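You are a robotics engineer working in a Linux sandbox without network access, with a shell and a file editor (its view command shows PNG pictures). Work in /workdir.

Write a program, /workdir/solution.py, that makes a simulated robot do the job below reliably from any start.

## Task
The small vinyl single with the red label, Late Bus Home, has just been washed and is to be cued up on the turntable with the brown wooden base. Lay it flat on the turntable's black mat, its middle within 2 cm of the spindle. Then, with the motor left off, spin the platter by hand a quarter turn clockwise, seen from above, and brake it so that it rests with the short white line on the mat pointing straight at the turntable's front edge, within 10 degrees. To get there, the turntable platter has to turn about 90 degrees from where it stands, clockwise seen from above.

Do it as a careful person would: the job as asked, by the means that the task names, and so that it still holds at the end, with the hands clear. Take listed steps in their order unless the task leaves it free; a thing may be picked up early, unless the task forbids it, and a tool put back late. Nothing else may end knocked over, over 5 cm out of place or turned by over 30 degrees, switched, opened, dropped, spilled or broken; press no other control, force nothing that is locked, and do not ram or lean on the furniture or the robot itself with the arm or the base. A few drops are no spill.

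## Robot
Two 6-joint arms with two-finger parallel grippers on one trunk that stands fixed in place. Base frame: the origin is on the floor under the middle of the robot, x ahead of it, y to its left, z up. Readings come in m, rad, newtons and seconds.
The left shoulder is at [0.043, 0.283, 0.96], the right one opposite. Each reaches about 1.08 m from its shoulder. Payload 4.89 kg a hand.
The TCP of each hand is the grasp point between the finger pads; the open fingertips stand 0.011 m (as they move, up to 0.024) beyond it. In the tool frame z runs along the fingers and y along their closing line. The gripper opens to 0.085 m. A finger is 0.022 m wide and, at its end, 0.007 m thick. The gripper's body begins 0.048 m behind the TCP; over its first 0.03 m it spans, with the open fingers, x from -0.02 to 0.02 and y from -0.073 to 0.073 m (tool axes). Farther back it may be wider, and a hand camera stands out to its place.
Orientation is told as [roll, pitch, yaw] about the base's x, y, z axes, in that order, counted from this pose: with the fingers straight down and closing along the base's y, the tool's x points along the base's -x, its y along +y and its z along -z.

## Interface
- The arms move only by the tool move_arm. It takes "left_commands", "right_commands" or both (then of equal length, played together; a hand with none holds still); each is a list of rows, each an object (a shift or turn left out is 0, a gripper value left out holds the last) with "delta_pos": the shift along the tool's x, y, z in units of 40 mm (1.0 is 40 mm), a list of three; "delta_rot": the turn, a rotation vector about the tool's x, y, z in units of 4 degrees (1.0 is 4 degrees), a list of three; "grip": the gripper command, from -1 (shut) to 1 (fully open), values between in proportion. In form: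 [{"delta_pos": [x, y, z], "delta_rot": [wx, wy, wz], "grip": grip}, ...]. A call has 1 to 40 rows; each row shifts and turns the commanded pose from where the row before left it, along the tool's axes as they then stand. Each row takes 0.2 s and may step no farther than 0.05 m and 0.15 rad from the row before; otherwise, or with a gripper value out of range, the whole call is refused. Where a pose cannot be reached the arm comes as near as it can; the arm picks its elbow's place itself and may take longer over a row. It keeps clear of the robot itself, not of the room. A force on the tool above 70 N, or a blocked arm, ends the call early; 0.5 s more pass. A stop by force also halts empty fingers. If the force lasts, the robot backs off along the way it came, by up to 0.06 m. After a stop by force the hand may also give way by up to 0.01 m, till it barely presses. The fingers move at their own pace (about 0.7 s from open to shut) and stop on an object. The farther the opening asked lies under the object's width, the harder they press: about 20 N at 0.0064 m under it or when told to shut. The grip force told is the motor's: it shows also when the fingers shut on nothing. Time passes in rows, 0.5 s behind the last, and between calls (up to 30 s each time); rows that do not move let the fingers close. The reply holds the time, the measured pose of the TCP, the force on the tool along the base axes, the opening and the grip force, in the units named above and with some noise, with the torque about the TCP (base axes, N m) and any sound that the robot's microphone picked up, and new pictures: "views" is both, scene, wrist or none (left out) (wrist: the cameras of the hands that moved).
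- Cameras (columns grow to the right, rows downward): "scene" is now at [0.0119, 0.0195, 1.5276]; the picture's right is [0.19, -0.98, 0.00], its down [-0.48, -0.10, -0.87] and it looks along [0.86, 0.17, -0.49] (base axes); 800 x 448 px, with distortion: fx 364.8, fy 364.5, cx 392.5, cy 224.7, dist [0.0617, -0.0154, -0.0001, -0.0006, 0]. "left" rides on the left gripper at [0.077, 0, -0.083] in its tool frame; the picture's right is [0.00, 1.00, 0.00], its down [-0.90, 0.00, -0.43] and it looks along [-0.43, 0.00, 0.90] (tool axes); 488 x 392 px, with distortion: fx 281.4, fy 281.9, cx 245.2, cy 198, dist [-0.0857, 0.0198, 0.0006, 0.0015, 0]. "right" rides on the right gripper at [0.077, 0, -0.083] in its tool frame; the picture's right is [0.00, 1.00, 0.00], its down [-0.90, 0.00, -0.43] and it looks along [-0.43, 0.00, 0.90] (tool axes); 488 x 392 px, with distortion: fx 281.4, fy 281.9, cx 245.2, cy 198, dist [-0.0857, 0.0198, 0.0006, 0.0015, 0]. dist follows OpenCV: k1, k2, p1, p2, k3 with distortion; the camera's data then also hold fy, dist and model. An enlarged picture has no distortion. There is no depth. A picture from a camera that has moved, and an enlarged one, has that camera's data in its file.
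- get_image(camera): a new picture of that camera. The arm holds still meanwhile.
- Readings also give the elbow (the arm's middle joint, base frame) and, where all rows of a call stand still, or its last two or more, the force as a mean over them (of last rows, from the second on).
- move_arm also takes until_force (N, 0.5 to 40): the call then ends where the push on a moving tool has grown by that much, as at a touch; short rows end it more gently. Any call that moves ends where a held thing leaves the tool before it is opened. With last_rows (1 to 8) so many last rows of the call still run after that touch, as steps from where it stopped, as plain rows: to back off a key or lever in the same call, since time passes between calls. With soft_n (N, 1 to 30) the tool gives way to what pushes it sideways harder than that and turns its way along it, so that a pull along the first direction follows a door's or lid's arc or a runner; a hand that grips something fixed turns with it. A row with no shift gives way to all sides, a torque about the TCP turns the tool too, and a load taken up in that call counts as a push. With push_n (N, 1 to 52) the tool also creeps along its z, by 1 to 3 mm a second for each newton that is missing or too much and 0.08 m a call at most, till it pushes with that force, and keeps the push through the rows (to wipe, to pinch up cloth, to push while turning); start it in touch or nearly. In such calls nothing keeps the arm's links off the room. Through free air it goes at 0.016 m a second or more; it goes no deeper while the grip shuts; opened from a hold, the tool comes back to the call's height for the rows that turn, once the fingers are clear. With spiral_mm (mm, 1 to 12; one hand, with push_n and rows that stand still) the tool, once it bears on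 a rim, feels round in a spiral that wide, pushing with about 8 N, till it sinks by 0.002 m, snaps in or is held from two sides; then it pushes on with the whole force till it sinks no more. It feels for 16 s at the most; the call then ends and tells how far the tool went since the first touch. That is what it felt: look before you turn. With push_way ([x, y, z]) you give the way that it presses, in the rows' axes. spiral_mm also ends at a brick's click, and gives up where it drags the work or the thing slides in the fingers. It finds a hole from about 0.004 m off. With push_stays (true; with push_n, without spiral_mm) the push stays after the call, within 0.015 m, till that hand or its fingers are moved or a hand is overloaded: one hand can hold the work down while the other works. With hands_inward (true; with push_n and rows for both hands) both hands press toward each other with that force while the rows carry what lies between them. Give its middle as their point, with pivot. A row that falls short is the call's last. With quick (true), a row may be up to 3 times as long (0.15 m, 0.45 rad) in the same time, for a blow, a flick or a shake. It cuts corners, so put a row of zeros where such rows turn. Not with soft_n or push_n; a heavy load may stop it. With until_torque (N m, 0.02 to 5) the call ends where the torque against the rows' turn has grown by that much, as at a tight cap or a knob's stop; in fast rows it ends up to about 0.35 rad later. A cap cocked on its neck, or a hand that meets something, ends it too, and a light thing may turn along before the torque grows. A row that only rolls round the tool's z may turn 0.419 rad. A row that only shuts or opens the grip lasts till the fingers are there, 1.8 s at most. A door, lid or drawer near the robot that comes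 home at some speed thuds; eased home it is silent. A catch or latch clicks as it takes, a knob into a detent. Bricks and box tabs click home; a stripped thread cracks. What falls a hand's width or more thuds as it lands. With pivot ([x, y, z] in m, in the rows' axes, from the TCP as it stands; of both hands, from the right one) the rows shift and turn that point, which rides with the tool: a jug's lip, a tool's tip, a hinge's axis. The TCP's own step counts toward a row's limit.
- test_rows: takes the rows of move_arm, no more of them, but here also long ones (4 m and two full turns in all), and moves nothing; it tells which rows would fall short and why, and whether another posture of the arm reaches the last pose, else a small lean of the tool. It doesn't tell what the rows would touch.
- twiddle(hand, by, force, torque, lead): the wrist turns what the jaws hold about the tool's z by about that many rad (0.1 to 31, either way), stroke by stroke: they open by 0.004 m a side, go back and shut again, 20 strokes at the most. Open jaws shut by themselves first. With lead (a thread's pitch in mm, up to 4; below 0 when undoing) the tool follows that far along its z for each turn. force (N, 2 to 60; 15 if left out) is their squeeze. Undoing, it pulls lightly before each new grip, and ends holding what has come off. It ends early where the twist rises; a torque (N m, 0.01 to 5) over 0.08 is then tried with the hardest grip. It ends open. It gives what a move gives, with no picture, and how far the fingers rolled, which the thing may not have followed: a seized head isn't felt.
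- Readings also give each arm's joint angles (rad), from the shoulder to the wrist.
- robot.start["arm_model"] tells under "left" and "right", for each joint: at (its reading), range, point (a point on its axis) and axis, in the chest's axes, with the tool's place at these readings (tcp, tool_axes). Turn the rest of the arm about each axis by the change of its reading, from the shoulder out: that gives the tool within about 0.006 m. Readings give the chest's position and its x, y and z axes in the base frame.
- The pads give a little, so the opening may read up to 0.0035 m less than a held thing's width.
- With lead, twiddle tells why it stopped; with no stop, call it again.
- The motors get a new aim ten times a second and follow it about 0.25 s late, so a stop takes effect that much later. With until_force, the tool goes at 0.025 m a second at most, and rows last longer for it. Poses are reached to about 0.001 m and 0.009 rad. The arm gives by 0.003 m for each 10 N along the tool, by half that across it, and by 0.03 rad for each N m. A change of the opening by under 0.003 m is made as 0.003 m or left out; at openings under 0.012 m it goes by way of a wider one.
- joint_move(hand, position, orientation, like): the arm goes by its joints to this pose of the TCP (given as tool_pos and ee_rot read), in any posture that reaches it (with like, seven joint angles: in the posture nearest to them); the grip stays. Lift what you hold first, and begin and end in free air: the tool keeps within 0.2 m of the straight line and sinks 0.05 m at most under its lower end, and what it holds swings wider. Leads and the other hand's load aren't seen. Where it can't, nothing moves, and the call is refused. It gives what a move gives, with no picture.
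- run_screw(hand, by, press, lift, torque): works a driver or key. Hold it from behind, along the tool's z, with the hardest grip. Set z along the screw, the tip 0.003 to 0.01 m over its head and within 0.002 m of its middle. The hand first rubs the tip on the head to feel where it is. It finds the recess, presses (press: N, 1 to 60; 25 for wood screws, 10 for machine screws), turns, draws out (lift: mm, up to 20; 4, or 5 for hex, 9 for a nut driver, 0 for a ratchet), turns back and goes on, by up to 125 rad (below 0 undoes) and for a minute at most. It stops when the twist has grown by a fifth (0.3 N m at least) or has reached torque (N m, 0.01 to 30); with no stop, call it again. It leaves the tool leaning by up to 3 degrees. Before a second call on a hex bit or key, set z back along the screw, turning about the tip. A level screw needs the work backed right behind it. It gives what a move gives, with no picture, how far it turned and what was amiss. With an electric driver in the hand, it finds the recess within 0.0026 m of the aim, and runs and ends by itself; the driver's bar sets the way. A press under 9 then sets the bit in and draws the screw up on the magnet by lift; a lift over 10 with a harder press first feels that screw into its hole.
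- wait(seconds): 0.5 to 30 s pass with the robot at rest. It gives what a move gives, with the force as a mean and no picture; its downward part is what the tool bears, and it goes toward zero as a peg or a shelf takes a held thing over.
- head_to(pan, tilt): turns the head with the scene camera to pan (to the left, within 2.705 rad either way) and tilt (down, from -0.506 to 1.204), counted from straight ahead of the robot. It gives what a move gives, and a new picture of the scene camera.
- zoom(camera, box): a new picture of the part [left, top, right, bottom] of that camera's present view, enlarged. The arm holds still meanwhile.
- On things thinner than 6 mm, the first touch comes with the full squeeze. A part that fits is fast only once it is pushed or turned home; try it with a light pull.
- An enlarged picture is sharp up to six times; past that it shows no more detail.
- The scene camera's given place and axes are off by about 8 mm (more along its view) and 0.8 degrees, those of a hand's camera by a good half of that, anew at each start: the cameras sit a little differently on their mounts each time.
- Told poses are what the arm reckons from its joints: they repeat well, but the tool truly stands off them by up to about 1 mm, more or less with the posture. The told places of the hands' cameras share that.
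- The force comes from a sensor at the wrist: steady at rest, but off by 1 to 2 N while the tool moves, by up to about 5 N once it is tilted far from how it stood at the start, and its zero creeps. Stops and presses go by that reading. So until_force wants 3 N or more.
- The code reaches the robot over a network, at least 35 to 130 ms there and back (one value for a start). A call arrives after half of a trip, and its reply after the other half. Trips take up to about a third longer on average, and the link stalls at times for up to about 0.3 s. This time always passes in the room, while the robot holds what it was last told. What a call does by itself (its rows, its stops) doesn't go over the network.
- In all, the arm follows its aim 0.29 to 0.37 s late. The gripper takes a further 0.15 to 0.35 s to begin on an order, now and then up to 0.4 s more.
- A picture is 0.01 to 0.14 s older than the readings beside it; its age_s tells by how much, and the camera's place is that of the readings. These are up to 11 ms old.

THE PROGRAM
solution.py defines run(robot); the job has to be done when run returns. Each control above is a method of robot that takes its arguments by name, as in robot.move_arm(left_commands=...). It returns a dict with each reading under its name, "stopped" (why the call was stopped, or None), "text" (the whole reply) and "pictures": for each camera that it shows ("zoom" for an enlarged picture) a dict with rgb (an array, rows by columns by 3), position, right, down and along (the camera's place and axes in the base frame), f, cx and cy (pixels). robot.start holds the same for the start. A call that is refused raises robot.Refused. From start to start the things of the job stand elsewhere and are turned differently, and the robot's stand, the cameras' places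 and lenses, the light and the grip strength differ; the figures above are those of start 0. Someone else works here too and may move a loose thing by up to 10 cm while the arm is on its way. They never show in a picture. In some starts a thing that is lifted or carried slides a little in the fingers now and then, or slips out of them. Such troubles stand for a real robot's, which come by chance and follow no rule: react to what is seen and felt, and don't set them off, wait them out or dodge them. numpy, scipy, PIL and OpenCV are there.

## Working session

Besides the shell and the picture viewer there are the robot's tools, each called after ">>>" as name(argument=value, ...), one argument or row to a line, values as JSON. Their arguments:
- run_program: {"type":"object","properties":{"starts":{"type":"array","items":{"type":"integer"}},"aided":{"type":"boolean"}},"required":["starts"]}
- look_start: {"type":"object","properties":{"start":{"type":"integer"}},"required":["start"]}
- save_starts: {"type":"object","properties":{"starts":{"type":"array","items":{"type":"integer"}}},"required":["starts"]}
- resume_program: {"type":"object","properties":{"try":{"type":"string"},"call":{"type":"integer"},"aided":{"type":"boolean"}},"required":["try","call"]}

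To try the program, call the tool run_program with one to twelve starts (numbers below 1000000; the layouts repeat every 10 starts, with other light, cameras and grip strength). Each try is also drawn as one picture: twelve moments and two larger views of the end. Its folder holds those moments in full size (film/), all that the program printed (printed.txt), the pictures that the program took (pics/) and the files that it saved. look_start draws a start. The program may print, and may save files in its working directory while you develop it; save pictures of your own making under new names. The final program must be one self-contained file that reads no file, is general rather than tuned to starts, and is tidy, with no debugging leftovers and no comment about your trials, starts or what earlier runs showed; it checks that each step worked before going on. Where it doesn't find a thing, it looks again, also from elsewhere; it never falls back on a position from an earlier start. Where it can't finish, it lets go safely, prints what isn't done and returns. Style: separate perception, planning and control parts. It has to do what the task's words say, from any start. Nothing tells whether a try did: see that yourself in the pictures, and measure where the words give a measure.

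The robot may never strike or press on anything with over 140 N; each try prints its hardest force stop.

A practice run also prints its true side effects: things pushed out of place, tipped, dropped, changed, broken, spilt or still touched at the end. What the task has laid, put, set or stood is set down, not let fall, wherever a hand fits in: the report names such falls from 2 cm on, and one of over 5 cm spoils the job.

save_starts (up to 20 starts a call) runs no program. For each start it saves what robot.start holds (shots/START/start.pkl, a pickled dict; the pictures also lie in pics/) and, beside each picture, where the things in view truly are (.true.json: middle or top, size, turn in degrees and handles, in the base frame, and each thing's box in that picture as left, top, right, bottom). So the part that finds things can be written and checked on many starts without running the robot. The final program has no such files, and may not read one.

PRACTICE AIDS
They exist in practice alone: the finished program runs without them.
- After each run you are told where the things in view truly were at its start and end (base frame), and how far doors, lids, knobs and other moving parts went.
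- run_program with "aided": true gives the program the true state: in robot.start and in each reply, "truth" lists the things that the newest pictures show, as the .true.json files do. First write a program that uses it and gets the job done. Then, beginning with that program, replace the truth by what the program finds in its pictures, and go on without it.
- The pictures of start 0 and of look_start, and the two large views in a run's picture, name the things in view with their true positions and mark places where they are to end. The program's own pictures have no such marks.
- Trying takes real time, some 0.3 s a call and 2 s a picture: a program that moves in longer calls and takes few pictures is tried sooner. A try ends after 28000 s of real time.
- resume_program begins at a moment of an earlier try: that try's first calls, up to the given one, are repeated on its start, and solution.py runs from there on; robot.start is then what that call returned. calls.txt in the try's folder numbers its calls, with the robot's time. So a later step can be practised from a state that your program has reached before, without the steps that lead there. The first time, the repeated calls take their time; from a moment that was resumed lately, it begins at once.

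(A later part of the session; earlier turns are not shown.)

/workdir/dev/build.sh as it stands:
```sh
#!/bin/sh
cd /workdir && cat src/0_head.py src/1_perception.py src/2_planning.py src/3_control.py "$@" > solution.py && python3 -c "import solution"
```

```bash
cd /workdir && cat src/2_planning.py
```

```text
# ======================================================================================
# Planning
# ======================================================================================

ENTRY_OPENING = 0.022
RELEASE_OPENING = 0.016
GRIP_DEPTH = 0.034          # how far the rim goes in between the pads
LAY_SLOPE = deg(25)
CARRY_HEIGHT = 0.120        # of the single's middle over the mat
STROKE_RADIUS = 0.112       # on the bare mat, outside the single

# The shapes of the two machines and what flanks them, as upright blocks: middle x and y,
# half-length, half-width, rounding, top.  x runs to the back and y to the left, counted
# from the middle of the machine's platter top.
WASHER_SHAPE = [
    (-0.020, -0.030, 0.140, 0.150, 0.000, -0.015),      # deck
    (0.000, 0.000, 0.000, 0.000, 0.043, 0.000),         # platter
    (0.000, 0.000, 0.000, 0.000, 0.012, 0.013),         # cone
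    (-0.125, 0.028, 0.015, 0.073, 0.003, 0.003),        # switches
    (0.000, -0.135, 0.070, 0.010, 0.000, 0.022),        # wand
    (0.040, -0.135, 0.000, 0.000, 0.014, 0.045),        # wand's post
    (0.080, 0.093, 0.020, 0.023, 0.000, 0.060),         # bottle
    (-0.050, 0.430, 0.100, 0.265, 0.000, -0.027),       # machines to the left
]
TURNTABLE_SHAPE = [
    (-0.005, -0.039, 0.165, 0.206, 0.000, -PLATTER_HEIGHT),     # deck
    (0.000, 0.000, 0.000, 0.000, PLATTER_RADIUS, 0.000),        # platter
    (0.000, 0.000, 0.000, 0.000, 0.012, 0.013),         # spindle
    (-0.135, 0.140, 0.000, 0.000, 0.016, -0.002),       # motor switch
    (-0.135, -0.140, 0.000, 0.000, 0.016, -0.002),      # speed switch
    (0.025, -0.200, 0.105, 0.020, 0.000, 0.060),        # tone arm
    (0.000, -0.550, 0.200, 0.250, 0.000, 0.090),        # machine to the right
    (0.000, 0.000, 3.000, 3.000, 0.000, -0.094),        # bench top
    (1.230, 0.000, 1.000, 3.000, 0.000, 2.000),         # shelves
]


class Bench:
    """What stands on the bench, placed by the single's first seat and by the mat."""

    def __init__(self, washer, mat, front):
        self.axes = np.array([-heading(front), -heading(front + np.pi / 2), UP])
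        blocks = []
        for origin, shape in ((washer, WASHER_SHAPE), (mat, TURNTABLE_SHAPE)):
            x, y, z = self.axes @ origin
            blocks += [np.add(block, (x, y, 0, 0, 0, z)) for block in shape]
        self.blocks = np.array(blocks)

    def distance(self, points):
        """Each point's distance from the nearest block; below zero inside one."""
        local = (points @ self.axes.T)[:, None]
        beside = np.abs(local[..., :2] - self.blocks[:, :2]) - self.blocks[:, 2:4]
        beside = (np.linalg.norm(np.maximum(beside, 0), axis=-1)
                  + np.minimum(beside.max(axis=-1), 0) - self.blocks[:, 4])
        above = local[..., 2] - self.blocks[:, 5]
        outside = np.hypot(np.maximum(beside, 0), np.maximum(above, 0))
        return (outside + np.minimum(np.maximum(beside, above), 0)).min(axis=1)


def gripper_balls(opening):
    """Balls (x, y, z, radius in the tool frame) that together cover the gripper."""
    finger = [(0.0, 0.007, 0.0), (0.0065, 0.011, 0.0), (0.010, 0.013, 0.0), (0.020, 0.013, 0.0),
              (0.030, 0.013, 0.0), (0.038, 0.013, 0.0), (0.049, 0.023, 0.007),
              (0.071, 0.036, 0.008), (0.088 + opening / 4, 0.056 - opening / 3, 0.008)]
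    balls = [(x, side * (opening / 2 + out), TIP - back, radius) for back, out, radius in finger
             for side in (-1, 1) for x in (-FINGER_WIDTH / 2, 0, FINGER_WIDTH / 2)]
    balls += [(0, 0, z, 0.048) for z in (-0.09, -0.13, -0.17, -0.21)]
    return np.array(balls + [(0.080, 0, -0.095, 0.034)])


class Arm:
    """One arm's kinematics, to tell beforehand whether a path is in reach and clear."""

    def __init__(self, start, side):
        self.model = {key: np.array(value) for key, value in start["arm_model"][side].items()}
        self.chest = Pose(np.array(start["chest position"]), np.array(start["chest axes"]).T)

    def forward(self, angles):
        """The tool's pose, and a point and the axis of each joint."""
        turn, shift, points, axes = self.chest.axes, self.chest.position, [], []
        model = self.model
        for point, axis, change in zip(model["point"], model["axis"], angles - model["at"]):
            points.append(turn @ point + shift)
            axes.append(turn @ axis)
            turn = turn @ rotation(axis * change)
            shift = points[-1] - turn @ point
        pose = Pose(turn @ model["tcp"] + shift, turn @ model["tool_axes"].T)
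        return pose, np.array(points), np.array(axes)

    def solve(self, goal, angles):
        """Joint angles near the given ones that reach the goal with ease, or None."""
        for _ in range(20):
            pose, points, axes = self.forward(angles)
            error = np.r_[goal.position - pose.position,
                          pose.axes @ rotation_between(pose.axes, goal.axes)]
            if np.abs(error).max() < 2e-4:
                low, high = self.model["range"].T
                free = (np.minimum(angles - low, high - angles) > 0.08) | (low == high)
                return angles if free.all() and abs(np.sin(angles[5])) > 0.12 else None
            jacobian = np.vstack([np.cross(axes, pose.position - points).T, axes.T])
            change = jacobian.T @ np.linalg.solve(jacobian @ jacobian.T + 1e-5 * np.eye(6), error)
            angles = angles + change * min(1.0, 0.2 / np.abs(change).max())
        return None

    def room(self, bench, angles, goals, opening):
        """The least room that arm and hand have on this path; -inf if out of reach."""
        balls, least = gripper_balls(opening), np.inf
        for pose in steps_along(self.forward(angles)[0], goals, 0.03, 0.12):
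            angles = self.solve(pose, angles)
            if angles is None:
                return -np.inf
            _, joints, axes = self.forward(angles)
            wrist = pose.position - 0.242 * pose.axes[:, 2]
            links = np.vstack([np.linspace(joints[3], joints[4], 8), joints[5], wrist,
                               joints[5] + 0.015 * axes[4]])
            hand = pose.position + balls[:, :3] @ pose.axes.T
            least = min(least, np.min(bench.distance(links)) - 0.052,
                        np.min(bench.distance(hand) - balls[:, 3]))
        return least


def look_pose(point, azimuth, dip, distance, jaws_upright):
    """A pose from which the hand's camera sees the point from this distance."""
    along = np.cos(dip) * heading(azimuth) - np.sin(dip) * UP
    axes = tool_axes(along, -UP if jaws_upright else heading(azimuth + np.pi / 2))
    sight = np.array([-np.sin(deg(16)), 0.0, np.cos(deg(16))])
    return Pose(point - axes @ (HAND_CAMERA + distance * sight), axes)


def plan_looks(label, mat):
    """Poses for the left hand's camera from well apart, and whether each faces the mat."""
    return [(False, look_pose(label.centre, deg(0), deg(85), 0.27, False)),
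            (True, look_pose(mat.centre, deg(-30), deg(55), 0.36, False)),
            (True, look_pose(mat.centre, deg(-70), deg(50), 0.36, True)),
            (False, look_pose(label.centre, deg(-60), deg(55), 0.27, True)),
            (False, look_pose(label.centre, deg(-90), deg(35), 0.27, True))]


def on_pad(point, depth, axes, opening):
    """The pose that has this point on the lower finger's pad, so far in from its tip."""
    return Pose(point + (depth - TIP) * axes[:, 2] - opening / 2 * axes[:, 1], axes)


def swung(pivot, along, normal, length, angle):
    """Where the near edge gets to when it is raised by this angle about a far pivot."""
    return pivot + length * (np.sin(angle) * normal - np.cos(angle) * along)


def disc_points(middle, axes):
    """Points on a single that lies along the pads of a tool with these axes."""
    spokes = Circle(middle, -axes[:, 1]).spokes(36)
    return middle + np.vstack([radius * spokes for radius in (0.04, 0.06, DISC_RADIUS)])


@dataclass
class Pick:
    approach: list          # down to over a spot just outside the rim
    dive: list              # the lower fingertip sinks below the rim
    scoop: list             # it slides in under the rim
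    level: list             # it raises the rim until the single lies along the pads

    @property
    def poses(self):
        return self.approach + self.dive + self.scoop + self.level


def plan_pick(bench, label, azimuth, dip):
    """Take the single by its rim, the fingers pointing this way and dipping this much."""
    normal, along = label.normal, label.spoke(azimuth)
    rim = label.centre - DISC_THICKNESS * normal - DISC_RADIUS * along
    slope = dip - deg(11)
    entry, grip = dipped(along, normal, dip), dipped(along, normal, slope)

    for lever in np.arange(0.125, 2 * DISC_RADIUS + 0.001, 0.005):
        raised = swung(rim + (lever + 0.004) * along, along, normal, lever, slope)
        if bench.distance(disc_points(raised + DISC_RADIUS * grip[:, 2], grip)).min() > -0.002:
            break

    outside = rim - 0.012 * along
    above = on_pad(outside + 0.030 * normal, 0.0, entry, ENTRY_OPENING)
    return Pick(
        approach=[above.shifted(0.05 * UP - 0.03 * along), above],
        dive=[on_pad(outside - 0.0045 * normal, 0.0, entry, ENTRY_OPENING)],
        scoop=[on_pad(rim, 0.0045 / np.sin(dip), entry, ENTRY_OPENING),
               on_pad(rim + (GRIP_DEPTH * np.sin(dip) - 0.0045) * normal + 0.004 * along,
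                      GRIP_DEPTH, entry, ENTRY_OPENING)],
        level=[on_pad(raised, GRIP_DEPTH, grip, DISC_THICKNESS)])


def choose_pick(arm, bench, angles, label):
    """The first pick with ample room, else the roomiest that is clear at all, or None."""
    best, most = None, 0.0005
    for azimuth in deg([-90, -75, -60, -45, -30, -15, 0, -100, 15, 30, 45, 60]):
        for dip in deg([25, 32, 20, 40]):
            pick = plan_pick(bench, label, azimuth, dip)
            room = arm.room(bench, angles, pick.poses, ENTRY_OPENING)
            if room > 0.002:
                return pick
            if room > most:
                best, most = pick, room
    return best


def holding(middle, axes, hold):
    """The pose that has the single's middle here; hold is that middle in the tool frame."""
    return Pose(middle - axes @ hold, axes)


def plan_touchdown(mat, azimuth, hold):
    """The single slopes down to its far edge, which is where it will be when laid flat."""
    axes = dipped(heading(azimuth), UP, LAY_SLOPE)
    far_edge = mat.centre + DISC_RADIUS * heading(azimuth) + 0.002 * UP
    return holding(far_edge - DISC_RADIUS * axes[:, 2], axes, hold)


def plan_release(pose, hold):
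    """With the far edge down, lower the near edge on the lower finger and draw that out."""
    along = heading(bearing(pose.axes[:, 2]))
    pivot = pose.position + (hold[2] + DISC_RADIUS) * pose.axes[:, 2] - 0.002 * UP
    held_depth = TIP + DISC_RADIUS - hold[2]
    poses = [on_pad(swung(pivot, along, UP, 2 * DISC_RADIUS, deg(slope)), min(depth, held_depth),
                    dipped(along, UP, deg(dip)), RELEASE_OPENING)
             for slope, depth, dip in ((20, GRIP_DEPTH, 28), (12, 0.016, 34), (6, 0.010, 39),
                                       (3.6, 0.005, 40))]
    return poses + [poses[-1].shifted(-0.018 * along)]


def plan_carry(pose, mat, azimuth, hold):
    """Up from the pick, level across what lies between, and down to over the mat."""
    hover = plan_touchdown(mat, azimuth, hold).shifted(0.02 * UP)
    height = mat.centre[2] + CARRY_HEIGHT
    start, end = (np.append((p.position + p.axes @ hold)[:2], height) for p in (pose, hover))
    return [holding(start, dipped(heading(bearing(pose.axes[:, 2])), UP, deg(18)), hold),
            holding(end, hover.axes, hold), hover]


def choose_lay(arm, bench, angles, pose, mat, hold):
    """The fingers' heading for the lay that leaves the arm enough room, or None."""
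    for azimuth in deg([-90, -75, -60, -45, -30, -15, 0]):
        touchdown = plan_touchdown(mat, azimuth, hold)
        path = plan_carry(pose, mat, azimuth, hold) + [touchdown] + plan_release(touchdown, hold)
        if arm.room(bench, angles, path, RELEASE_OPENING) > 0.0:
            return azimuth
    return None


def plan_descent(arm, bench, angles, pose, hold):
    """Straight down until the held single, or else the arm, is about to touch."""
    for _ in range(60):
        lower = pose.shifted(-0.004 * UP)
        disc = disc_points(lower.position + lower.axes @ hold, lower.axes)
        if bench.distance(disc).min() < 0 or arm.room(bench, angles, [lower], 0.0) < 0.004:
            break
        pose = lower
    return pose


def plan_way_out(arm, bench, angles, pose):
    """Back along the fingers, as far as there is room."""
    for length in (0.05, 0.04, 0.03, 0.02, 0.01):
        back = pose.shifted(-length * pose.axes[:, 2])
        if arm.room(bench, angles, [back], ENTRY_OPENING) > 0.006:
            return back
    return pose


def lies_within(label, mat):
    """Whether the whole single is over the mat."""
    return np.linalg.norm((label.centre - mat.centre)[:2]) < MAT_RADIUS - DISC_RADIUS


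def upright(tip, yaw):
    """Shut fingers straight down with their tips here, the hand turned by yaw."""
    return Pose(tip + TIP * UP, rotation(yaw * UP) @ FINGERS_DOWN)


def plan_nudge(label, mat):
    """A fingertip on the mat pushes a single that leans on the spindle until it drops."""
    yaw = bearing(mat.centre - label.centre)
    behind = (DISC_RADIUS + FINGER_WIDTH / 2) * heading(yaw)
    start = np.append(label.centre[:2], mat.centre[2]) - behind - 0.006 * heading(yaw)
    return [upright(tip, wrap(2 * yaw) / 2) for tip in (start, mat.centre - behind)]


def plan_stroke(mat, clockwise):
    """An arc on the mat's near side; the hand turns along, so that the tip does not slip."""
    near = bearing(-mat.centre)
    count = int(np.ceil(abs(clockwise) / deg(3)))
    return [upright(mat.centre + STROKE_RADIUS * heading(angle), wrap(angle - np.pi))
            for angle in near + np.linspace(clockwise / 2, -clockwise / 2, count + 1)]
```

```bash
cd /workdir && cat src/3_control.py
```

```text
# ======================================================================================
# Control
# ======================================================================================

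PARKED = {"left": Pose(np.array([0.45, 0.48, 1.2]), FINGERS_DOWN),
          "right": Pose(np.array([0.45, -0.48, 1.2]), FINGERS_DOWN)}
HEAD_SWEEP = [(0.0, 0.6), (0.45, 0.6), (-0.45, 0.6), (0.0, 0.9), (0.9, 0.7), (-0.9, 0.7)]
ATTEMPTS = 8
STILL = {"delta_pos": [0, 0, 0], "delta_rot": [0, 0, 0]}


class Setback(Exception):
    """A step did not work out."""


class Hand:
    """One arm and its gripper.  aim is the pose last asked for, pose the one measured."""

    def __init__(self, robot, side):
        self.robot, self.side = robot, side
        self.arm = Arm(robot.start, side)
        self.reply = robot.start
        self.aim = self.pose
        self.shut = False

    def reading(self, name):
        return np.asarray(self.reply[f"{self.side}_{name}"], float)

    @property
    def pose(self):
        axes = Rotation.from_euler("xyz", self.reading("ee_rot")).as_matrix() @ FINGERS_DOWN
        return Pose(self.reading("tool_pos"), axes)

    @property
    def angles(self):
        return self.reading("joint angles")

    def send(self, rows, **options):
        try:
            self.reply = self.robot.move_arm(**{f"{self.side}_commands": rows}, **options)
        except self.robot.Refused as refusal:
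            self.aim = self.pose
            raise Setback(f"the {self.side} arm refused a move: {refusal}") from refusal

    def follow(self, goals, step=0.04, turn=0.12, rest=0, **options):
        """Go through the goals.  False if the move was stopped on the way."""
        poses = [self.aim] + steps_along(self.aim, goals, step, turn)
        rows = [{"delta_pos": (a.axes.T @ (b.position - a.position) / 0.04).tolist(),
                 "delta_rot": (rotation_between(a.axes, b.axes) / deg(4)).tolist()}
                for a, b in zip(poses, poses[1:])] + [STILL] * rest
        for first in range(0, len(rows), 40):
            self.send(rows[first:first + 40], **options)
            if self.reply["stopped"]:
                self.aim = self.pose
                return False
        self.aim = poses[-1]
        return True

    def move(self, goals, **options):
        """Go through the goals and make sure that the last one is reached."""
        for tolerance in (0.0025, 0.006):
            if not self.follow(goals, **options):
                raise Setback(f"the {self.side} hand was stopped: {self.reply['stopped']}")
            if (np.linalg.norm(self.pose.position - self.aim.position) < tolerance and
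                    np.linalg.norm(rotation_between(self.pose.axes, self.aim.axes)) < 0.03):
                return
            self.aim, goals = self.pose, goals[-1:]
        raise Setback(f"the {self.side} hand fell short of its goal")

    def open_to(self, opening):
        self.send([{"grip": 2 * opening / FULL_OPENING - 1}])
        self.shut = opening == 0.0

    def holds(self):
        """Whether something is between the shut fingers.  A slack grip is shut afresh."""
        for _ in range(4):
            if self.shut and self.reading("width") > 1.6 * DISC_THICKNESS:
                self.open_to(0.0)
        return self.shut and self.reading("width") > 0.3 * DISC_THICKNESS

    def room(self, bench, goals, opening):
        return self.arm.room(bench, self.angles, goals, opening)

    def park(self):
        """Rise clear of the machines, then go to the side, out of the head's view."""
        parked = PARKED[self.side]
        rise = parked.position[2] - 0.13 - self.aim.position[2]
        if rise > 0.005:
            self.move([self.aim.shifted(rise * UP)], step=0.025)
        if np.linalg.norm(parked.position - self.aim.position) > 0.005:
            self.move([parked])


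class Eyes:
    """The head's camera and the left hand's."""

    def __init__(self, robot):
        self.robot = robot
        self.mounts = {camera: np.zeros(6) for camera in MOUNT_SPREAD}
        self.wide = None

    def turn(self, pan, tilt):
        reply = self.robot.head_to(pan=float(pan), tilt=float(tilt))
        self.wide = View(reply["pictures"]["scene"], "scene", self.mounts)
        return self.wide

    def face(self, point):
        sight = point - self.wide.told_position
        self.turn(bearing(sight), min(np.arccos(unit(sight)[2]) - np.pi / 2, 1.2))

    def zoom(self, middle, half_width):
        size = np.array(self.wide.rgb.shape[1::-1])
        half = np.minimum(half_width / size[0], 0.5) * size
        middle = np.clip(middle, half, size - half)
        box = [int(v) for v in (*(middle - half), *(middle + half))]
        reply = self.robot.zoom(camera="scene", box=box)
        return View(reply["pictures"]["zoom"], "scene", self.mounts)

    def close_up(self, point, half_width):
        """An enlarged picture of the place, at least so many m to either side."""
        distance = np.linalg.norm(point - self.wide.told_position)
        half = half_width * self.wide.f / distance
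        if not self.wide.shows(self.wide.project(point) + np.array([[-half], [half]]) * .5).all():
            self.face(point)
        return self.zoom(self.wide.project(point), half)

    def from_hand(self):
        return View(self.robot.get_image(camera="left")["pictures"]["left"], "left", self.mounts)

    def search(self, finder, name):
        """Sweep the room until the finder finds something; gives its circle."""
        for pan, tilt in HEAD_SWEEP:
            wide = self.turn(pan, tilt)
            found = finder(wide) or finder(self.zoom(wide.matrix[:2, 2], 0.55 * wide.f))
            if found:
                return found[0]
        raise Setback(f"{name} is not to be seen")

    def inspect(self, finder, point, half_width):
        """What the finder finds in a close-up, and that view; looks again if need be."""
        for widening in (1.0, 0.7, 1.5):
            view = self.close_up(point, widening * half_width)
            found = finder(view)
            if found is not None:
                return found, view
            self.face(point)
        return None, view


class Job:
    """The steps of the task, each followed by its check."""

    def __init__(self, robot):
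        self.robot = robot
        self.left, self.right = Hand(robot, "left"), Hand(robot, "right")
        self.eyes = Eyes(robot)
        self.label = self.mat = self.front = self.bench = None
        self.first_sight = None     # the label's outline while the single is on the washer
        self.hold = None            # the held single's middle in the tool frame

    # ---- Looking ---------------------------------------------------------------------

    def sight_label(self, point):
        found, _ = self.eyes.inspect(find_label, point, 0.19)
        if found is None:
            raise Setback("the single is no longer where it was")
        return found

    def sight_mat(self, point):
        found, _ = self.eyes.inspect(lambda view: find_mat(view, point, 0.12), point, 0.28)
        if found is None:
            raise Setback("the turntable's mat is no longer where it was")
        return found

    def measure_front(self):
        self.front, _ = self.eyes.inspect(lambda view: find_front(view, self.mat),
                                          self.mat.centre, 0.32)
        if self.front is None:
            raise Setback("the turntable's wooden front is not to be seen")

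    def place_bench(self):
        seat = fit_circle([self.first_sight[1]], self.first_sight[0], LABEL_RADIUS).centre
        if np.linalg.norm(seat - self.label.centre) < 0.008:
            seat = self.label.centre
        self.bench = Bench(seat - DISC_THICKNESS * UP, self.mat.centre, self.front)

    def survey(self):
        """Find the single and the turntable, and measure them from several sides."""
        rough = self.eyes.search(find_label, "the single with the red label")
        labels = [self.sight_label(rough.centre)]
        self.label = labels[0][0]
        self.first_sight = self.first_sight or labels[0]
        rough = self.mat or self.eyes.search(lambda view: find_mat(view, self.label.centre, 0.7),
                                             "the turntable")
        mats = [self.sight_mat(rough.centre)]
        self.mat = Circle(mats[0][0].centre, UP)
        self.measure_front()
        self.place_bench()

        self.left.open_to(FULL_OPENING)
        for at_mat, pose in plan_looks(self.label, self.mat):
            if self.left.room(self.bench, [pose], FULL_OPENING) > 0.02:
                self.left.move([pose], rest=2)
                view = self.eyes.from_hand()
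                labels.append(find_label(view))
                mats.append(find_mat(view, self.mat.centre, 0.06) if at_mat else None)
        labels, mats = ([found[1] for found in finds if found] for finds in (labels, mats))
        if len(labels) < 2 or len(mats) < 2:
            raise Setback("the hand's camera does not get to see both the single and the mat")
        labels.append(self.sight_label(self.label.centre)[1])

        label, mat, mounts, misfit = calibrate(self.label, labels, self.mat, mats)
        if misfit > 1.0:
            raise Setback("the views of the single and the mat do not agree")
        self.label, self.mat = label, mat
        self.eyes.mounts.update(mounts)
        self.place_bench()

    def check_mat(self):
        """Follow the turntable if it has been shifted."""
        mat, outline = self.sight_mat(self.mat.centre)
        centre = outline.view.onto_plane(mat.centre, self.mat.centre, UP)
        if np.linalg.norm(centre - self.mat.centre) > 0.003:
            self.mat = Circle(centre, UP)
            self.measure_front()
            self.place_bench()

    def check_unmoved(self):
        found = find_label(self.eyes.from_hand()) or self.sight_label(self.label.centre)
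        centre = found[1].view.onto_plane(found[0].centre, self.label.centre, self.label.normal)
        if np.linalg.norm(centre - self.label.centre) > 0.005:
            raise Setback("the single has moved")

    def measure_hold(self):
        """See where the single sits in the fingers now.  Gives how far it has slid."""
        for _ in range(3):
            if not self.left.holds():
                raise Setback("the single has slipped out of the fingers")
            pose = self.left.pose
            found, view = self.eyes.inspect(find_label, pose.position + pose.axes @ self.hold, 0.22)
            hold = found and hold_of(view, found[0], pose)
            if hold is not None:
                slid, self.hold = np.linalg.norm(hold - self.hold), hold
                return slid
            self.left.open_to(0.0)
        raise Setback("the single is not seen to lie along the fingers")

    def is_laid(self):
        """Whether the single is seen to lie flat round the spindle."""
        found, view = self.eyes.inspect(find_label, self.mat.centre, 0.22)
        if found is None:
            return False
        seat = self.mat.centre + DISC_THICKNESS * UP
        offset = np.linalg.norm(view.onto_plane(found[0].centre, seat, UP) - seat)
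        return offset < 0.008 and found[0].tilt < deg(1.2)

    def turn_to_go(self):
        """The clockwise angle from the white line to the turntable's front."""
        line, _ = self.eyes.inspect(lambda view: find_line(view, self.mat), self.mat.centre, 0.24)
        if line is None:
            raise Setback("the white line is not to be seen")
        return wrap(line - self.front)

    # ---- Laying the single -----------------------------------------------------------

    def take(self, pick):
        hand = self.left
        hand.open_to(ENTRY_OPENING)
        hand.move(pick.approach, rest=2)
        self.check_unmoved()
        if not hand.follow(pick.dive, step=0.005, until_force=5):
            if np.linalg.norm(hand.pose.position - pick.dive[-1].position) > 0.003:
                raise Setback("the finger met something beside the single")
        hand.move(pick.scoop, step=0.005, until_force=5)
        hand.move(pick.level, step=0.005, turn=0.05)
        self.hold = np.array([0.0, 0.0, TIP + DISC_RADIUS - GRIP_DEPTH])
        hand.open_to(0.0)
        if not hand.holds():
            raise Setback("the fingers shut without the single between them")
        hand.move([hand.aim.shifted(0.03 * UP)], step=0.015)
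        self.measure_hold()

    def set_down(self):
        hand = self.left
        self.check_mat()
        azimuth = choose_lay(hand.arm, self.bench, hand.angles, hand.aim, self.mat, self.hold)
        if azimuth is None:
            raise Setback("the arm has no room to lay the single down")
        for pose, step in zip(plan_carry(hand.aim, self.mat, azimuth, self.hold),
                              (0.015, 0.025, 0.012)):
            if not hand.holds():
                raise Setback("the single has slipped out of the fingers")
            hand.move([pose], step=step, turn=0.06)
        self.measure_hold()
        for _ in range(4):
            touchdown = plan_touchdown(self.mat, azimuth, self.hold)
            hand.move([touchdown.shifted(0.008 * UP), touchdown], step=0.005)
            if self.measure_hold() < 0.0025:
                break
        self.release()
        hand.park()

    def release(self):
        hand = self.left
        poses = plan_release(hand.aim, self.hold)
        hand.open_to(RELEASE_OPENING)
        if not hand.follow(poses, step=0.004, turn=0.04, until_force=8):
            raise Setback("the hand met something while it lowered the single")

    def clear_hands(self):
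        """Draw the empty left hand out from whatever it is under, and park both hands."""
        hand = self.left
        if hand.shut:
            hand.open_to(ENTRY_OPENING)
        if self.bench and self.bench.distance(hand.aim.position[None])[0] < 0.1:
            way_out = plan_way_out(hand.arm, self.bench, hand.angles, hand.aim)
            hand.follow([way_out], step=0.005, until_force=8)
        hand.park()
        self.right.park()

    def let_go(self):
        """Set the single down, if it is still held, on what is under it; clear the hands."""
        hand = self.left
        if hand.holds():
            lowest = plan_descent(hand.arm, self.bench, hand.angles, hand.aim, self.hold)
            hand.follow([lowest], step=0.004, until_force=4)
            with suppress(Setback):
                self.release()
        self.clear_hands()

    def touch_mat(self, pose):
        """Set the right hand's shut fingertips on the mat.  Gives the shift that it took."""
        hand = self.right
        hand.open_to(0.0)
        hand.move([pose.shifted(0.08 * UP), pose.shifted(0.010 * UP)])
        if hand.follow([pose.shifted(-0.010 * UP)], step=0.002, until_force=4):
            raise Setback("the fingertips did not meet the mat")
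        return (hand.pose.position[2] - pose.position[2]) * UP

    def nudge(self):
        hand = self.right
        self.left.park()
        start, end = plan_nudge(self.label, self.mat)
        shift = self.touch_mat(start)
        hand.follow([end.shifted(shift)], step=0.002, until_force=8)
        hand.move([hand.aim.shifted(0.01 * UP + 0.004 * unit(start.position - end.position))],
                  step=0.004)
        hand.park()

    def lay_single(self):
        hand = self.left
        if not hand.holds():
            self.clear_hands()
            self.survey()
            on_mat = lies_within(self.label, self.mat)
            if on_mat and self.is_laid():
                return
            pick = choose_pick(hand.arm, self.bench, hand.angles, self.label)
            if pick:
                self.take(pick)
            elif on_mat:
                self.nudge()
            else:
                raise Setback("there is no room to get a finger under the single")
        if hand.holds():
            self.set_down()
        if not self.is_laid():
            raise Setback("the single does not lie flat round the spindle")

    # ---- Turning the platter ---------------------------------------------------------

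    def stroke(self, clockwise):
        """Lead the platter round with a fingertip, hold it still, and lift off."""
        hand = self.right
        arc = plan_stroke(self.mat, clockwise)
        shift = self.touch_mat(arc[0])
        hand.follow([], rest=3, push_n=6)
        hand.follow([pose.shifted(shift) for pose in arc[1:]], rest=4, push_n=6)
        hand.aim = hand.pose
        hand.move([hand.aim.shifted(0.012 * UP)], step=0.003)
        hand.park()

    def turn_platter(self):
        self.clear_hands()
        self.check_mat()
        to_go = self.turn_to_go()
        if abs(to_go) > deg(3):
            self.stroke(np.clip(to_go, -deg(110), deg(110)))
            to_go = self.turn_to_go()
        self.robot.wait(seconds=2)
        if abs(to_go) > deg(3) or abs(self.turn_to_go() - to_go) > deg(1):
            raise Setback("the white line does not rest pointing at the front")

    # ---- The whole -------------------------------------------------------------------

    def persist(self, step):
        """Try a step until its checks pass; let go if they never do."""
        for _ in range(ATTEMPTS):
            try:
                step()
                return True
            except Setback as setback:
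                print(f"Setback: {setback}.")
        try:
            self.let_go()
        except Setback as setback:
            print(f"The hands are not clear: {setback}.")
        return False


def run(robot):
    job = Job(robot)
    if not job.persist(job.lay_single):
        print("Not done: the single is not laid on the mat, and the platter is not turned.")
    elif not job.persist(job.turn_platter):
        print("Not done: the single is laid, but the white line is not set to the front.")
    elif not job.is_laid():
        print("Not done: the platter is turned, but the single no longer lies flat on it.")
    else:
        print("Done: the single lies on the mat and the white line points at the front.")
```

```bash
cd /workdir && cat dev/inject.py && cat runs/011_start200/log.txt | cut -c1-220 | head -80
```

```text
# ---------------- dev harness: forced faults -------------------------------------------
import os, re, pickle, traceback
np.set_printoptions(precision=3, suppress=True, linewidth=200)
START = int(re.search(r'start(\d+)', os.getcwd()).group(1))
LOG = open('log.txt', 'w')
def log(*a): print(*a, file=LOG, flush=True)
class Spy:
    def __init__(s, robot): s._r = robot; s.start = robot.start; s.Refused = robot.Refused; s.truth = None
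    def __getattr__(s, name):
        def call(**kw):
            r = getattr(s._r, name)(**kw)
            T = {t['name']: t for t in r.get('truth', [])[::-1]}
            vs = [t for t in r.get('truth', []) if t['name'] == 'vinyl single' and abs(t['centre'][2] - 0.821) > 0.002]
            v = vs[0] if vs else None; q = T.get('turntable platter'); s.truth = v or s.truth
            h = 'left' if 'left_commands' in kw else 'right' if 'right_commands' in kw else None
            fr = [f.name for f in traceback.extract_stack() if f.name not in ('call', 'send', 'run', '<module>', 'persist', '<lambda>')][-3:]
            log('/'.join(fr), r.get('time_s'), *( [h[0], r[h + '_tool_pos'], r[h + '_ft_force'], r[h + '_width']] if h else [name]), v and (v['centre'], v['tilt']), q and q['now'], (r.get('stopped') or '')[:70])
            return r
        return call
FAULTS = FAULT_TABLE
class Faulty(Job):
    fault = FAULTS.get(START); done = False
    def survey(self):
        super().survey()
        t = self.robot.truth
        log('SURVEY', self.label.centre, np.degrees(self.label.tilt).round(1), self.label.normal, 'truth', t and (t['centre'], t['tilt']), 'mat', self.mat.centre)
    def drop(self):
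        self.left.open_to(0.05); self.robot.wait(seconds=1)
        self.left.follow([self.left.aim.shifted(-0.04 * self.left.aim.axes[:, 2])]); self.left.open_to(0.0)
        raise Setback('forced drop')
    def set_down(self):
        if self.done or not self.fault: return super().set_down()
        self.done = True; kind, arg = self.fault; hand = self.left
        rise, across, hover = plan_carry(hand.aim, self.mat, deg(-90), self.hold)
        if kind == 'drop':
            if arg >= 0: hand.move([rise], step=0.015)
            if arg > 0: hand.move([steps_along(rise, [across], 0.004, 1)[int(min(arg, 1) * 98)]], step=0.025)
            if arg > 1: hand.move([hover], step=0.012)
            self.drop()
        if kind == 'mislay':
            true = self.mat; self.mat = Circle(true.centre + [*arg, 0], UP)
            hand.move(plan_carry(hand.aim, self.mat, deg(-90), self.hold), step=0.02)
            hand.move([plan_touchdown(self.mat, deg(-90), self.hold)], step=0.005)
            poses = plan_release(hand.aim, self.hold); hand.open_to(RELEASE_OPENING)
            hand.follow(poses[:2] + [poses[1].shifted([0, 0.03, 0])], step=0.004, turn=0.04, until_force=8)
            self.mat = true
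        if kind == 'move':
            hand.move([hand.aim.shifted([*arg, 0.0])], step=0.01)
            self.drop()
        if kind == 'abort':
            hand.move([rise], step=0.015)
            hand.move([steps_along(rise, [across], 0.004, 1)[int(arg * 98)]], step=0.025)
            raise Setback('forced abort')
_choose = choose_pick
def choose_pick(arm, bench, angles, label):
    p = _choose(arm, bench, angles, label)
    pickle.dump((label.centre, label.normal, bench.blocks, angles), open('pick.pkl', 'wb'))
    log('PICK', p and (np.degrees(bearing(p.dive[0].axes[:, 2])).round(), np.degrees(np.arcsin(-p.dive[0].axes[2, 2])).round(), arm.room(bench, angles, p.poses, ENTRY_OPENING)))
    return p
_run, Job = run, Faulty
def run(robot):
    print('FAULT', Faulty.fault)
    spy = Spy(robot); _run(spy)
park/move/follow 2.2 l [0.4489, 0.4803, 1.2003] [0.1, -0.5, -0.3] 0.0851 ([0.8, 0.22, 0.933], 0) 0.0 
park/move/follow 4.5 r [0.4495, -0.4797, 1.1998] [-0.2, 0.4, -0.1] 0.0851 ([0.8, 0.22, 0.933], 0) 0.0 
survey/search/turn 5.7 head_to ([0.8, 0.22, 0.933], 0) 0.0 
inspect/close_up/zoom None zoom ([0.8, 0.22, 0.933], 0) 0.0 
survey/search/turn 7.0 head_to ([0.8, 0.22, 0.933], 0) 0.0 
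inspect/close_up/zoom None zoom ([0.8, 0.22, 0.933], 0) 0.0 
inspect/close_up/zoom None zoom ([0.8, 0.22, 0.933], 0) 0.0 
survey/survey/open_to 9.0 l [0.4494, 0.48, 1.2002] [-0.1, -0.9, -0.3] 0.0851 ([0.8, 0.22, 0.933], 0) 0.0 
survey/move/follow 12.6 l [0.7907, 0.2147, 1.096] [0.0, 0.1, 0.1] 0.0851 ([0.8, 0.22, 0.933], 0) 0.0 
survey/survey/from_hand None get_image ([0.8, 0.22, 0.933], 0) 0.0 
survey/move/follow 15.6 l [0.6641, -0.0998, 1.1088] [0.6, 0.7, 0.1] 0.0851 ([0.8, 0.22, 0.933], 0) 0.0 
survey/survey/from_hand None get_image ([0.8, 0.22, 0.933], 0) 0.0 
survey/move/follow 18.9 l [0.7323, -0.0331, 1.1075] [0.9, -0.1, -0.8] 0.0851 ([0.8, 0.22, 0.933], 0) 0.0 
survey/survey/from_hand None get_image ([0.8, 0.22, 0.933], 0) 0.0 
survey/move/follow 22.0 l [0.7557, 0.3045, 1.0646] [0.7, -0.2, -0.3] 0.0851 ([0.8, 0.22, 0.933], 0) 0.0 
survey/survey/from_hand None get_image ([0.8, 0.22, 0.933], 0) 0.0 
survey/move/follow 24.4 l [0.8067, 0.3602, 1.0219] [1.6, 0.0, -0.5] 0.0851 ([0.8, 0.22, 0.933], 0) 0.0 
survey/survey/from_hand None get_image ([0.8, 0.22, 0.933], 0) 0.0 
inspect/close_up/zoom None zoom ([0.8, 0.22, 0.933], 0) 0.0 
SURVEY [0.8   0.22  0.934] 0.2 [ 0.003 -0.001  1.   ] truth ([0.8, 0.22, 0.933], 0) mat [ 0.811 -0.18   0.912]
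PICK (np.float64(-90.0), np.float64(25.0), np.float64(0.002990567491936047))
lay_single/take/open_to 26.5 l [0.8066, 0.3602, 1.022] [1.6, -0.3, -0.6] 0.0224 ([0.8, 0.22, 0.933], 0) 0.0 
take/move/follow 28.4 l [0.8003, 0.3366, 0.9822] [1.9, 0.0, -0.8] 0.0224 ([0.8, 0.22, 0.933], 0) 0.0 
take/check_unmoved/from_hand None get_image ([0.8, 0.22, 0.933], 0) 0.0 
lay_single/take/follow 30.6 l [0.8003, 0.3365, 0.9478] [2.4, 0.3, -0.7] 0.0224 ([0.8, 0.22, 0.933], 0) 0.0 
take/move/follow 33.6 l [0.8004, 0.2901, 0.9475] [2.1, 0.4, -0.6] 0.0224 ([0.8, 0.217, 0.936], 4) 0.0 
take/move/follow 35.1 l [0.8003, 0.2905, 0.9604] [2.6, 0.4, -1.0] 0.0224 ([0.8, 0.216, 0.939], 9) 0.0 
lay_single/take/open_to 36.7 l [0.8002, 0.2903, 0.9609] [2.2, 0.3, 0.4] 0.0025 ([0.8, 0.214, 0.942], 14) 0.0 
take/move/follow 38.0 l [0.8002, 0.2896, 0.9911] [2.3, 0.0, -1.0] 0.0025 ([0.799, 0.214, 0.972], 14) 0.0 
inspect/close_up/zoom None zoom ([0.799, 0.214, 0.972], 14) 0.0 
inspect/close_up/zoom None zoom ([0.799, 0.214, 0.972], 14) 0.0 
set_down/move/follow 40.1 l [0.7997, 0.2883, 1.0565] [2.2, 0.4, -1.2] 0.0025 ([0.799, 0.214, 1.032], 18) 0.0 
set_down/move/follow 44.2 l [0.8123, -0.1163, 1.0654] [1.8, 0.8, -1.5] 0.0025 ([0.811, -0.187, 1.032], 25) 0.0 
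set_down/move/follow 46.2 l [0.8119, -0.117, 1.0043] [1.9, -0.1, -1.4] 0.0025 ([0.811, -0.188, 0.971], 25) 0.0 
inspect/close_up/zoom None zoom ([0.811, -0.188, 0.971], 25) 0.0 
set_down/move/follow 48.0 l [0.8142, -0.1179, 0.9846] [2.2, 0.7, -0.3] 0.0025 ([0.813, -0.189, 0.952], 25) -0.0 
inspect/close_up/zoom None zoom ([0.813, -0.189, 0.952], 25) -0.0 
set_down/release/open_to 49.4 l [0.8142, -0.1178, 0.9841] [1.8, 0.6, -0.6] 0.016 ([0.813, -0.188, 0.948], 22) 0.0 
set_down/release/follow 54.4 l [0.8142, -0.0651, 0.9414] [1.3, 0.2, -0.7] 0.016 ([0.812, -0.181, 0.915], 0) 0.1 
park/move/follow 56.3 l [0.8143, -0.066, 1.0706] [1.3, 0.1, -0.7] 0.016 ([0.812, -0.181, 0.915], 0) 0.1 
park/move/follow 60.5 l [0.4498, 0.4799, 1.1992] [0.7, -0.3, 0.7] 0.016 ([0.812, -0.181, 0.915], 0) 0.1 
inspect/close_up/zoom None zoom ([0.812, -0.181, 0.915], 0) 0.1 
inspect/close_up/zoom None zoom ([0.812, -0.181, 0.915], 0) 0.1 
inspect/close_up/zoom None zoom ([0.812, -0.181, 0.915], 0) 0.1 
stroke/touch_mat/open_to 63.5 r [0.4497, -0.4793, 1.1998] [0.0, 0.4, 0.1] 0.0 ([0.812, -0.181, 0.915], 0) 0.1 
touch_mat/move/follow 66.8 r [0.7162, -0.2388, 0.9453] [-0.3, 0.4, 0.1] 0.0 ([0.812, -0.181, 0.915], 0) 0.1 
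stroke/touch_mat/follow 68.7 r [0.7162, -0.2389, 0.9376] [-0.4, 0.5, 1.4] 0.0 ([0.812, -0.181, 0.915], 0) 0.1 stopped in row 7 (right hand): the force on the tool changed by as muc
turn_platter/stroke/follow 70.0 r [0.7162, -0.239, 0.9376] [-1.1, -0.2, 6.9] 0.0 ([0.812, -0.181, 0.915], 0) 0.0 
turn_platter/stroke/follow 77.5 r [0.7514, -0.087, 0.9376] [-1.6, 0.6, 6.3] 0.0 ([0.809, -0.182, 0.915], 0) 90.0 
stroke/move/follow 79.3 r [0.7515, -0.0872, 0.9457] [-0.4, -0.2, -0.1] 0.0 ([0.809, -0.182, 0.915], 0) 89.8 
stroke/move/follow 80.4 r [0.7512, -0.0873, 0.9494] [-0.3, 0.4, -0.8] 0.0 ([0.809, -0.182, 0.915], 0) 89.8 
park/move/follow 82.2 r [0.7505, -0.0872, 1.07] [-0.5, 0.3, -0.4] 0.0 ([0.809, -0.182, 0.915], 0) 89.8 
park/move/follow 85.5 r [0.4481, -0.4801, 1.1988] [0.0, 0.8, -0.3] 0.0 ([0.809, -0.182, 0.915], 0) 89.8 
inspect/close_up/zoom None zoom ([0.809, -0.182, 0.915], 0) 89.8 
_run_module_as_main/_run_code/turn_platter 88.2 wait ([0.809, -0.182, 0.915], 0) 89.8 
inspect/close_up/zoom None zoom ([0.809, -0.182, 0.915], 0) 89.8 
inspect/close_up/zoom None zoom ([0.809, -0.182, 0.915], 0) 89.8 
```

```bash
cd /workdir && sh dev/build.sh && wc -l solution.py && grep -n "open(" solution.py; grep -n HOLE_RADIUS solution.py
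```

```text
1132 solution.py
21:HOLE_RADIUS = 0.019
```

```bash
cd /workdir && sed -i '/^HOLE_RADIUS/d' src/0_head.py && sh dev/build.sh && cp solution.py dev/v2_solution.py && python3 -m pyflakes solution.py 2>&1 | head; for c in $(grep -oE '^[A-Z_]+ =' solution.py | tr -d ' ='); do n=$(grep -c "\b$c\b" solution.py); [ $n -lt 2 ] && echo unused $c; done; echo ok
```

```text
python3.13: No module named pyflakes
ok
```

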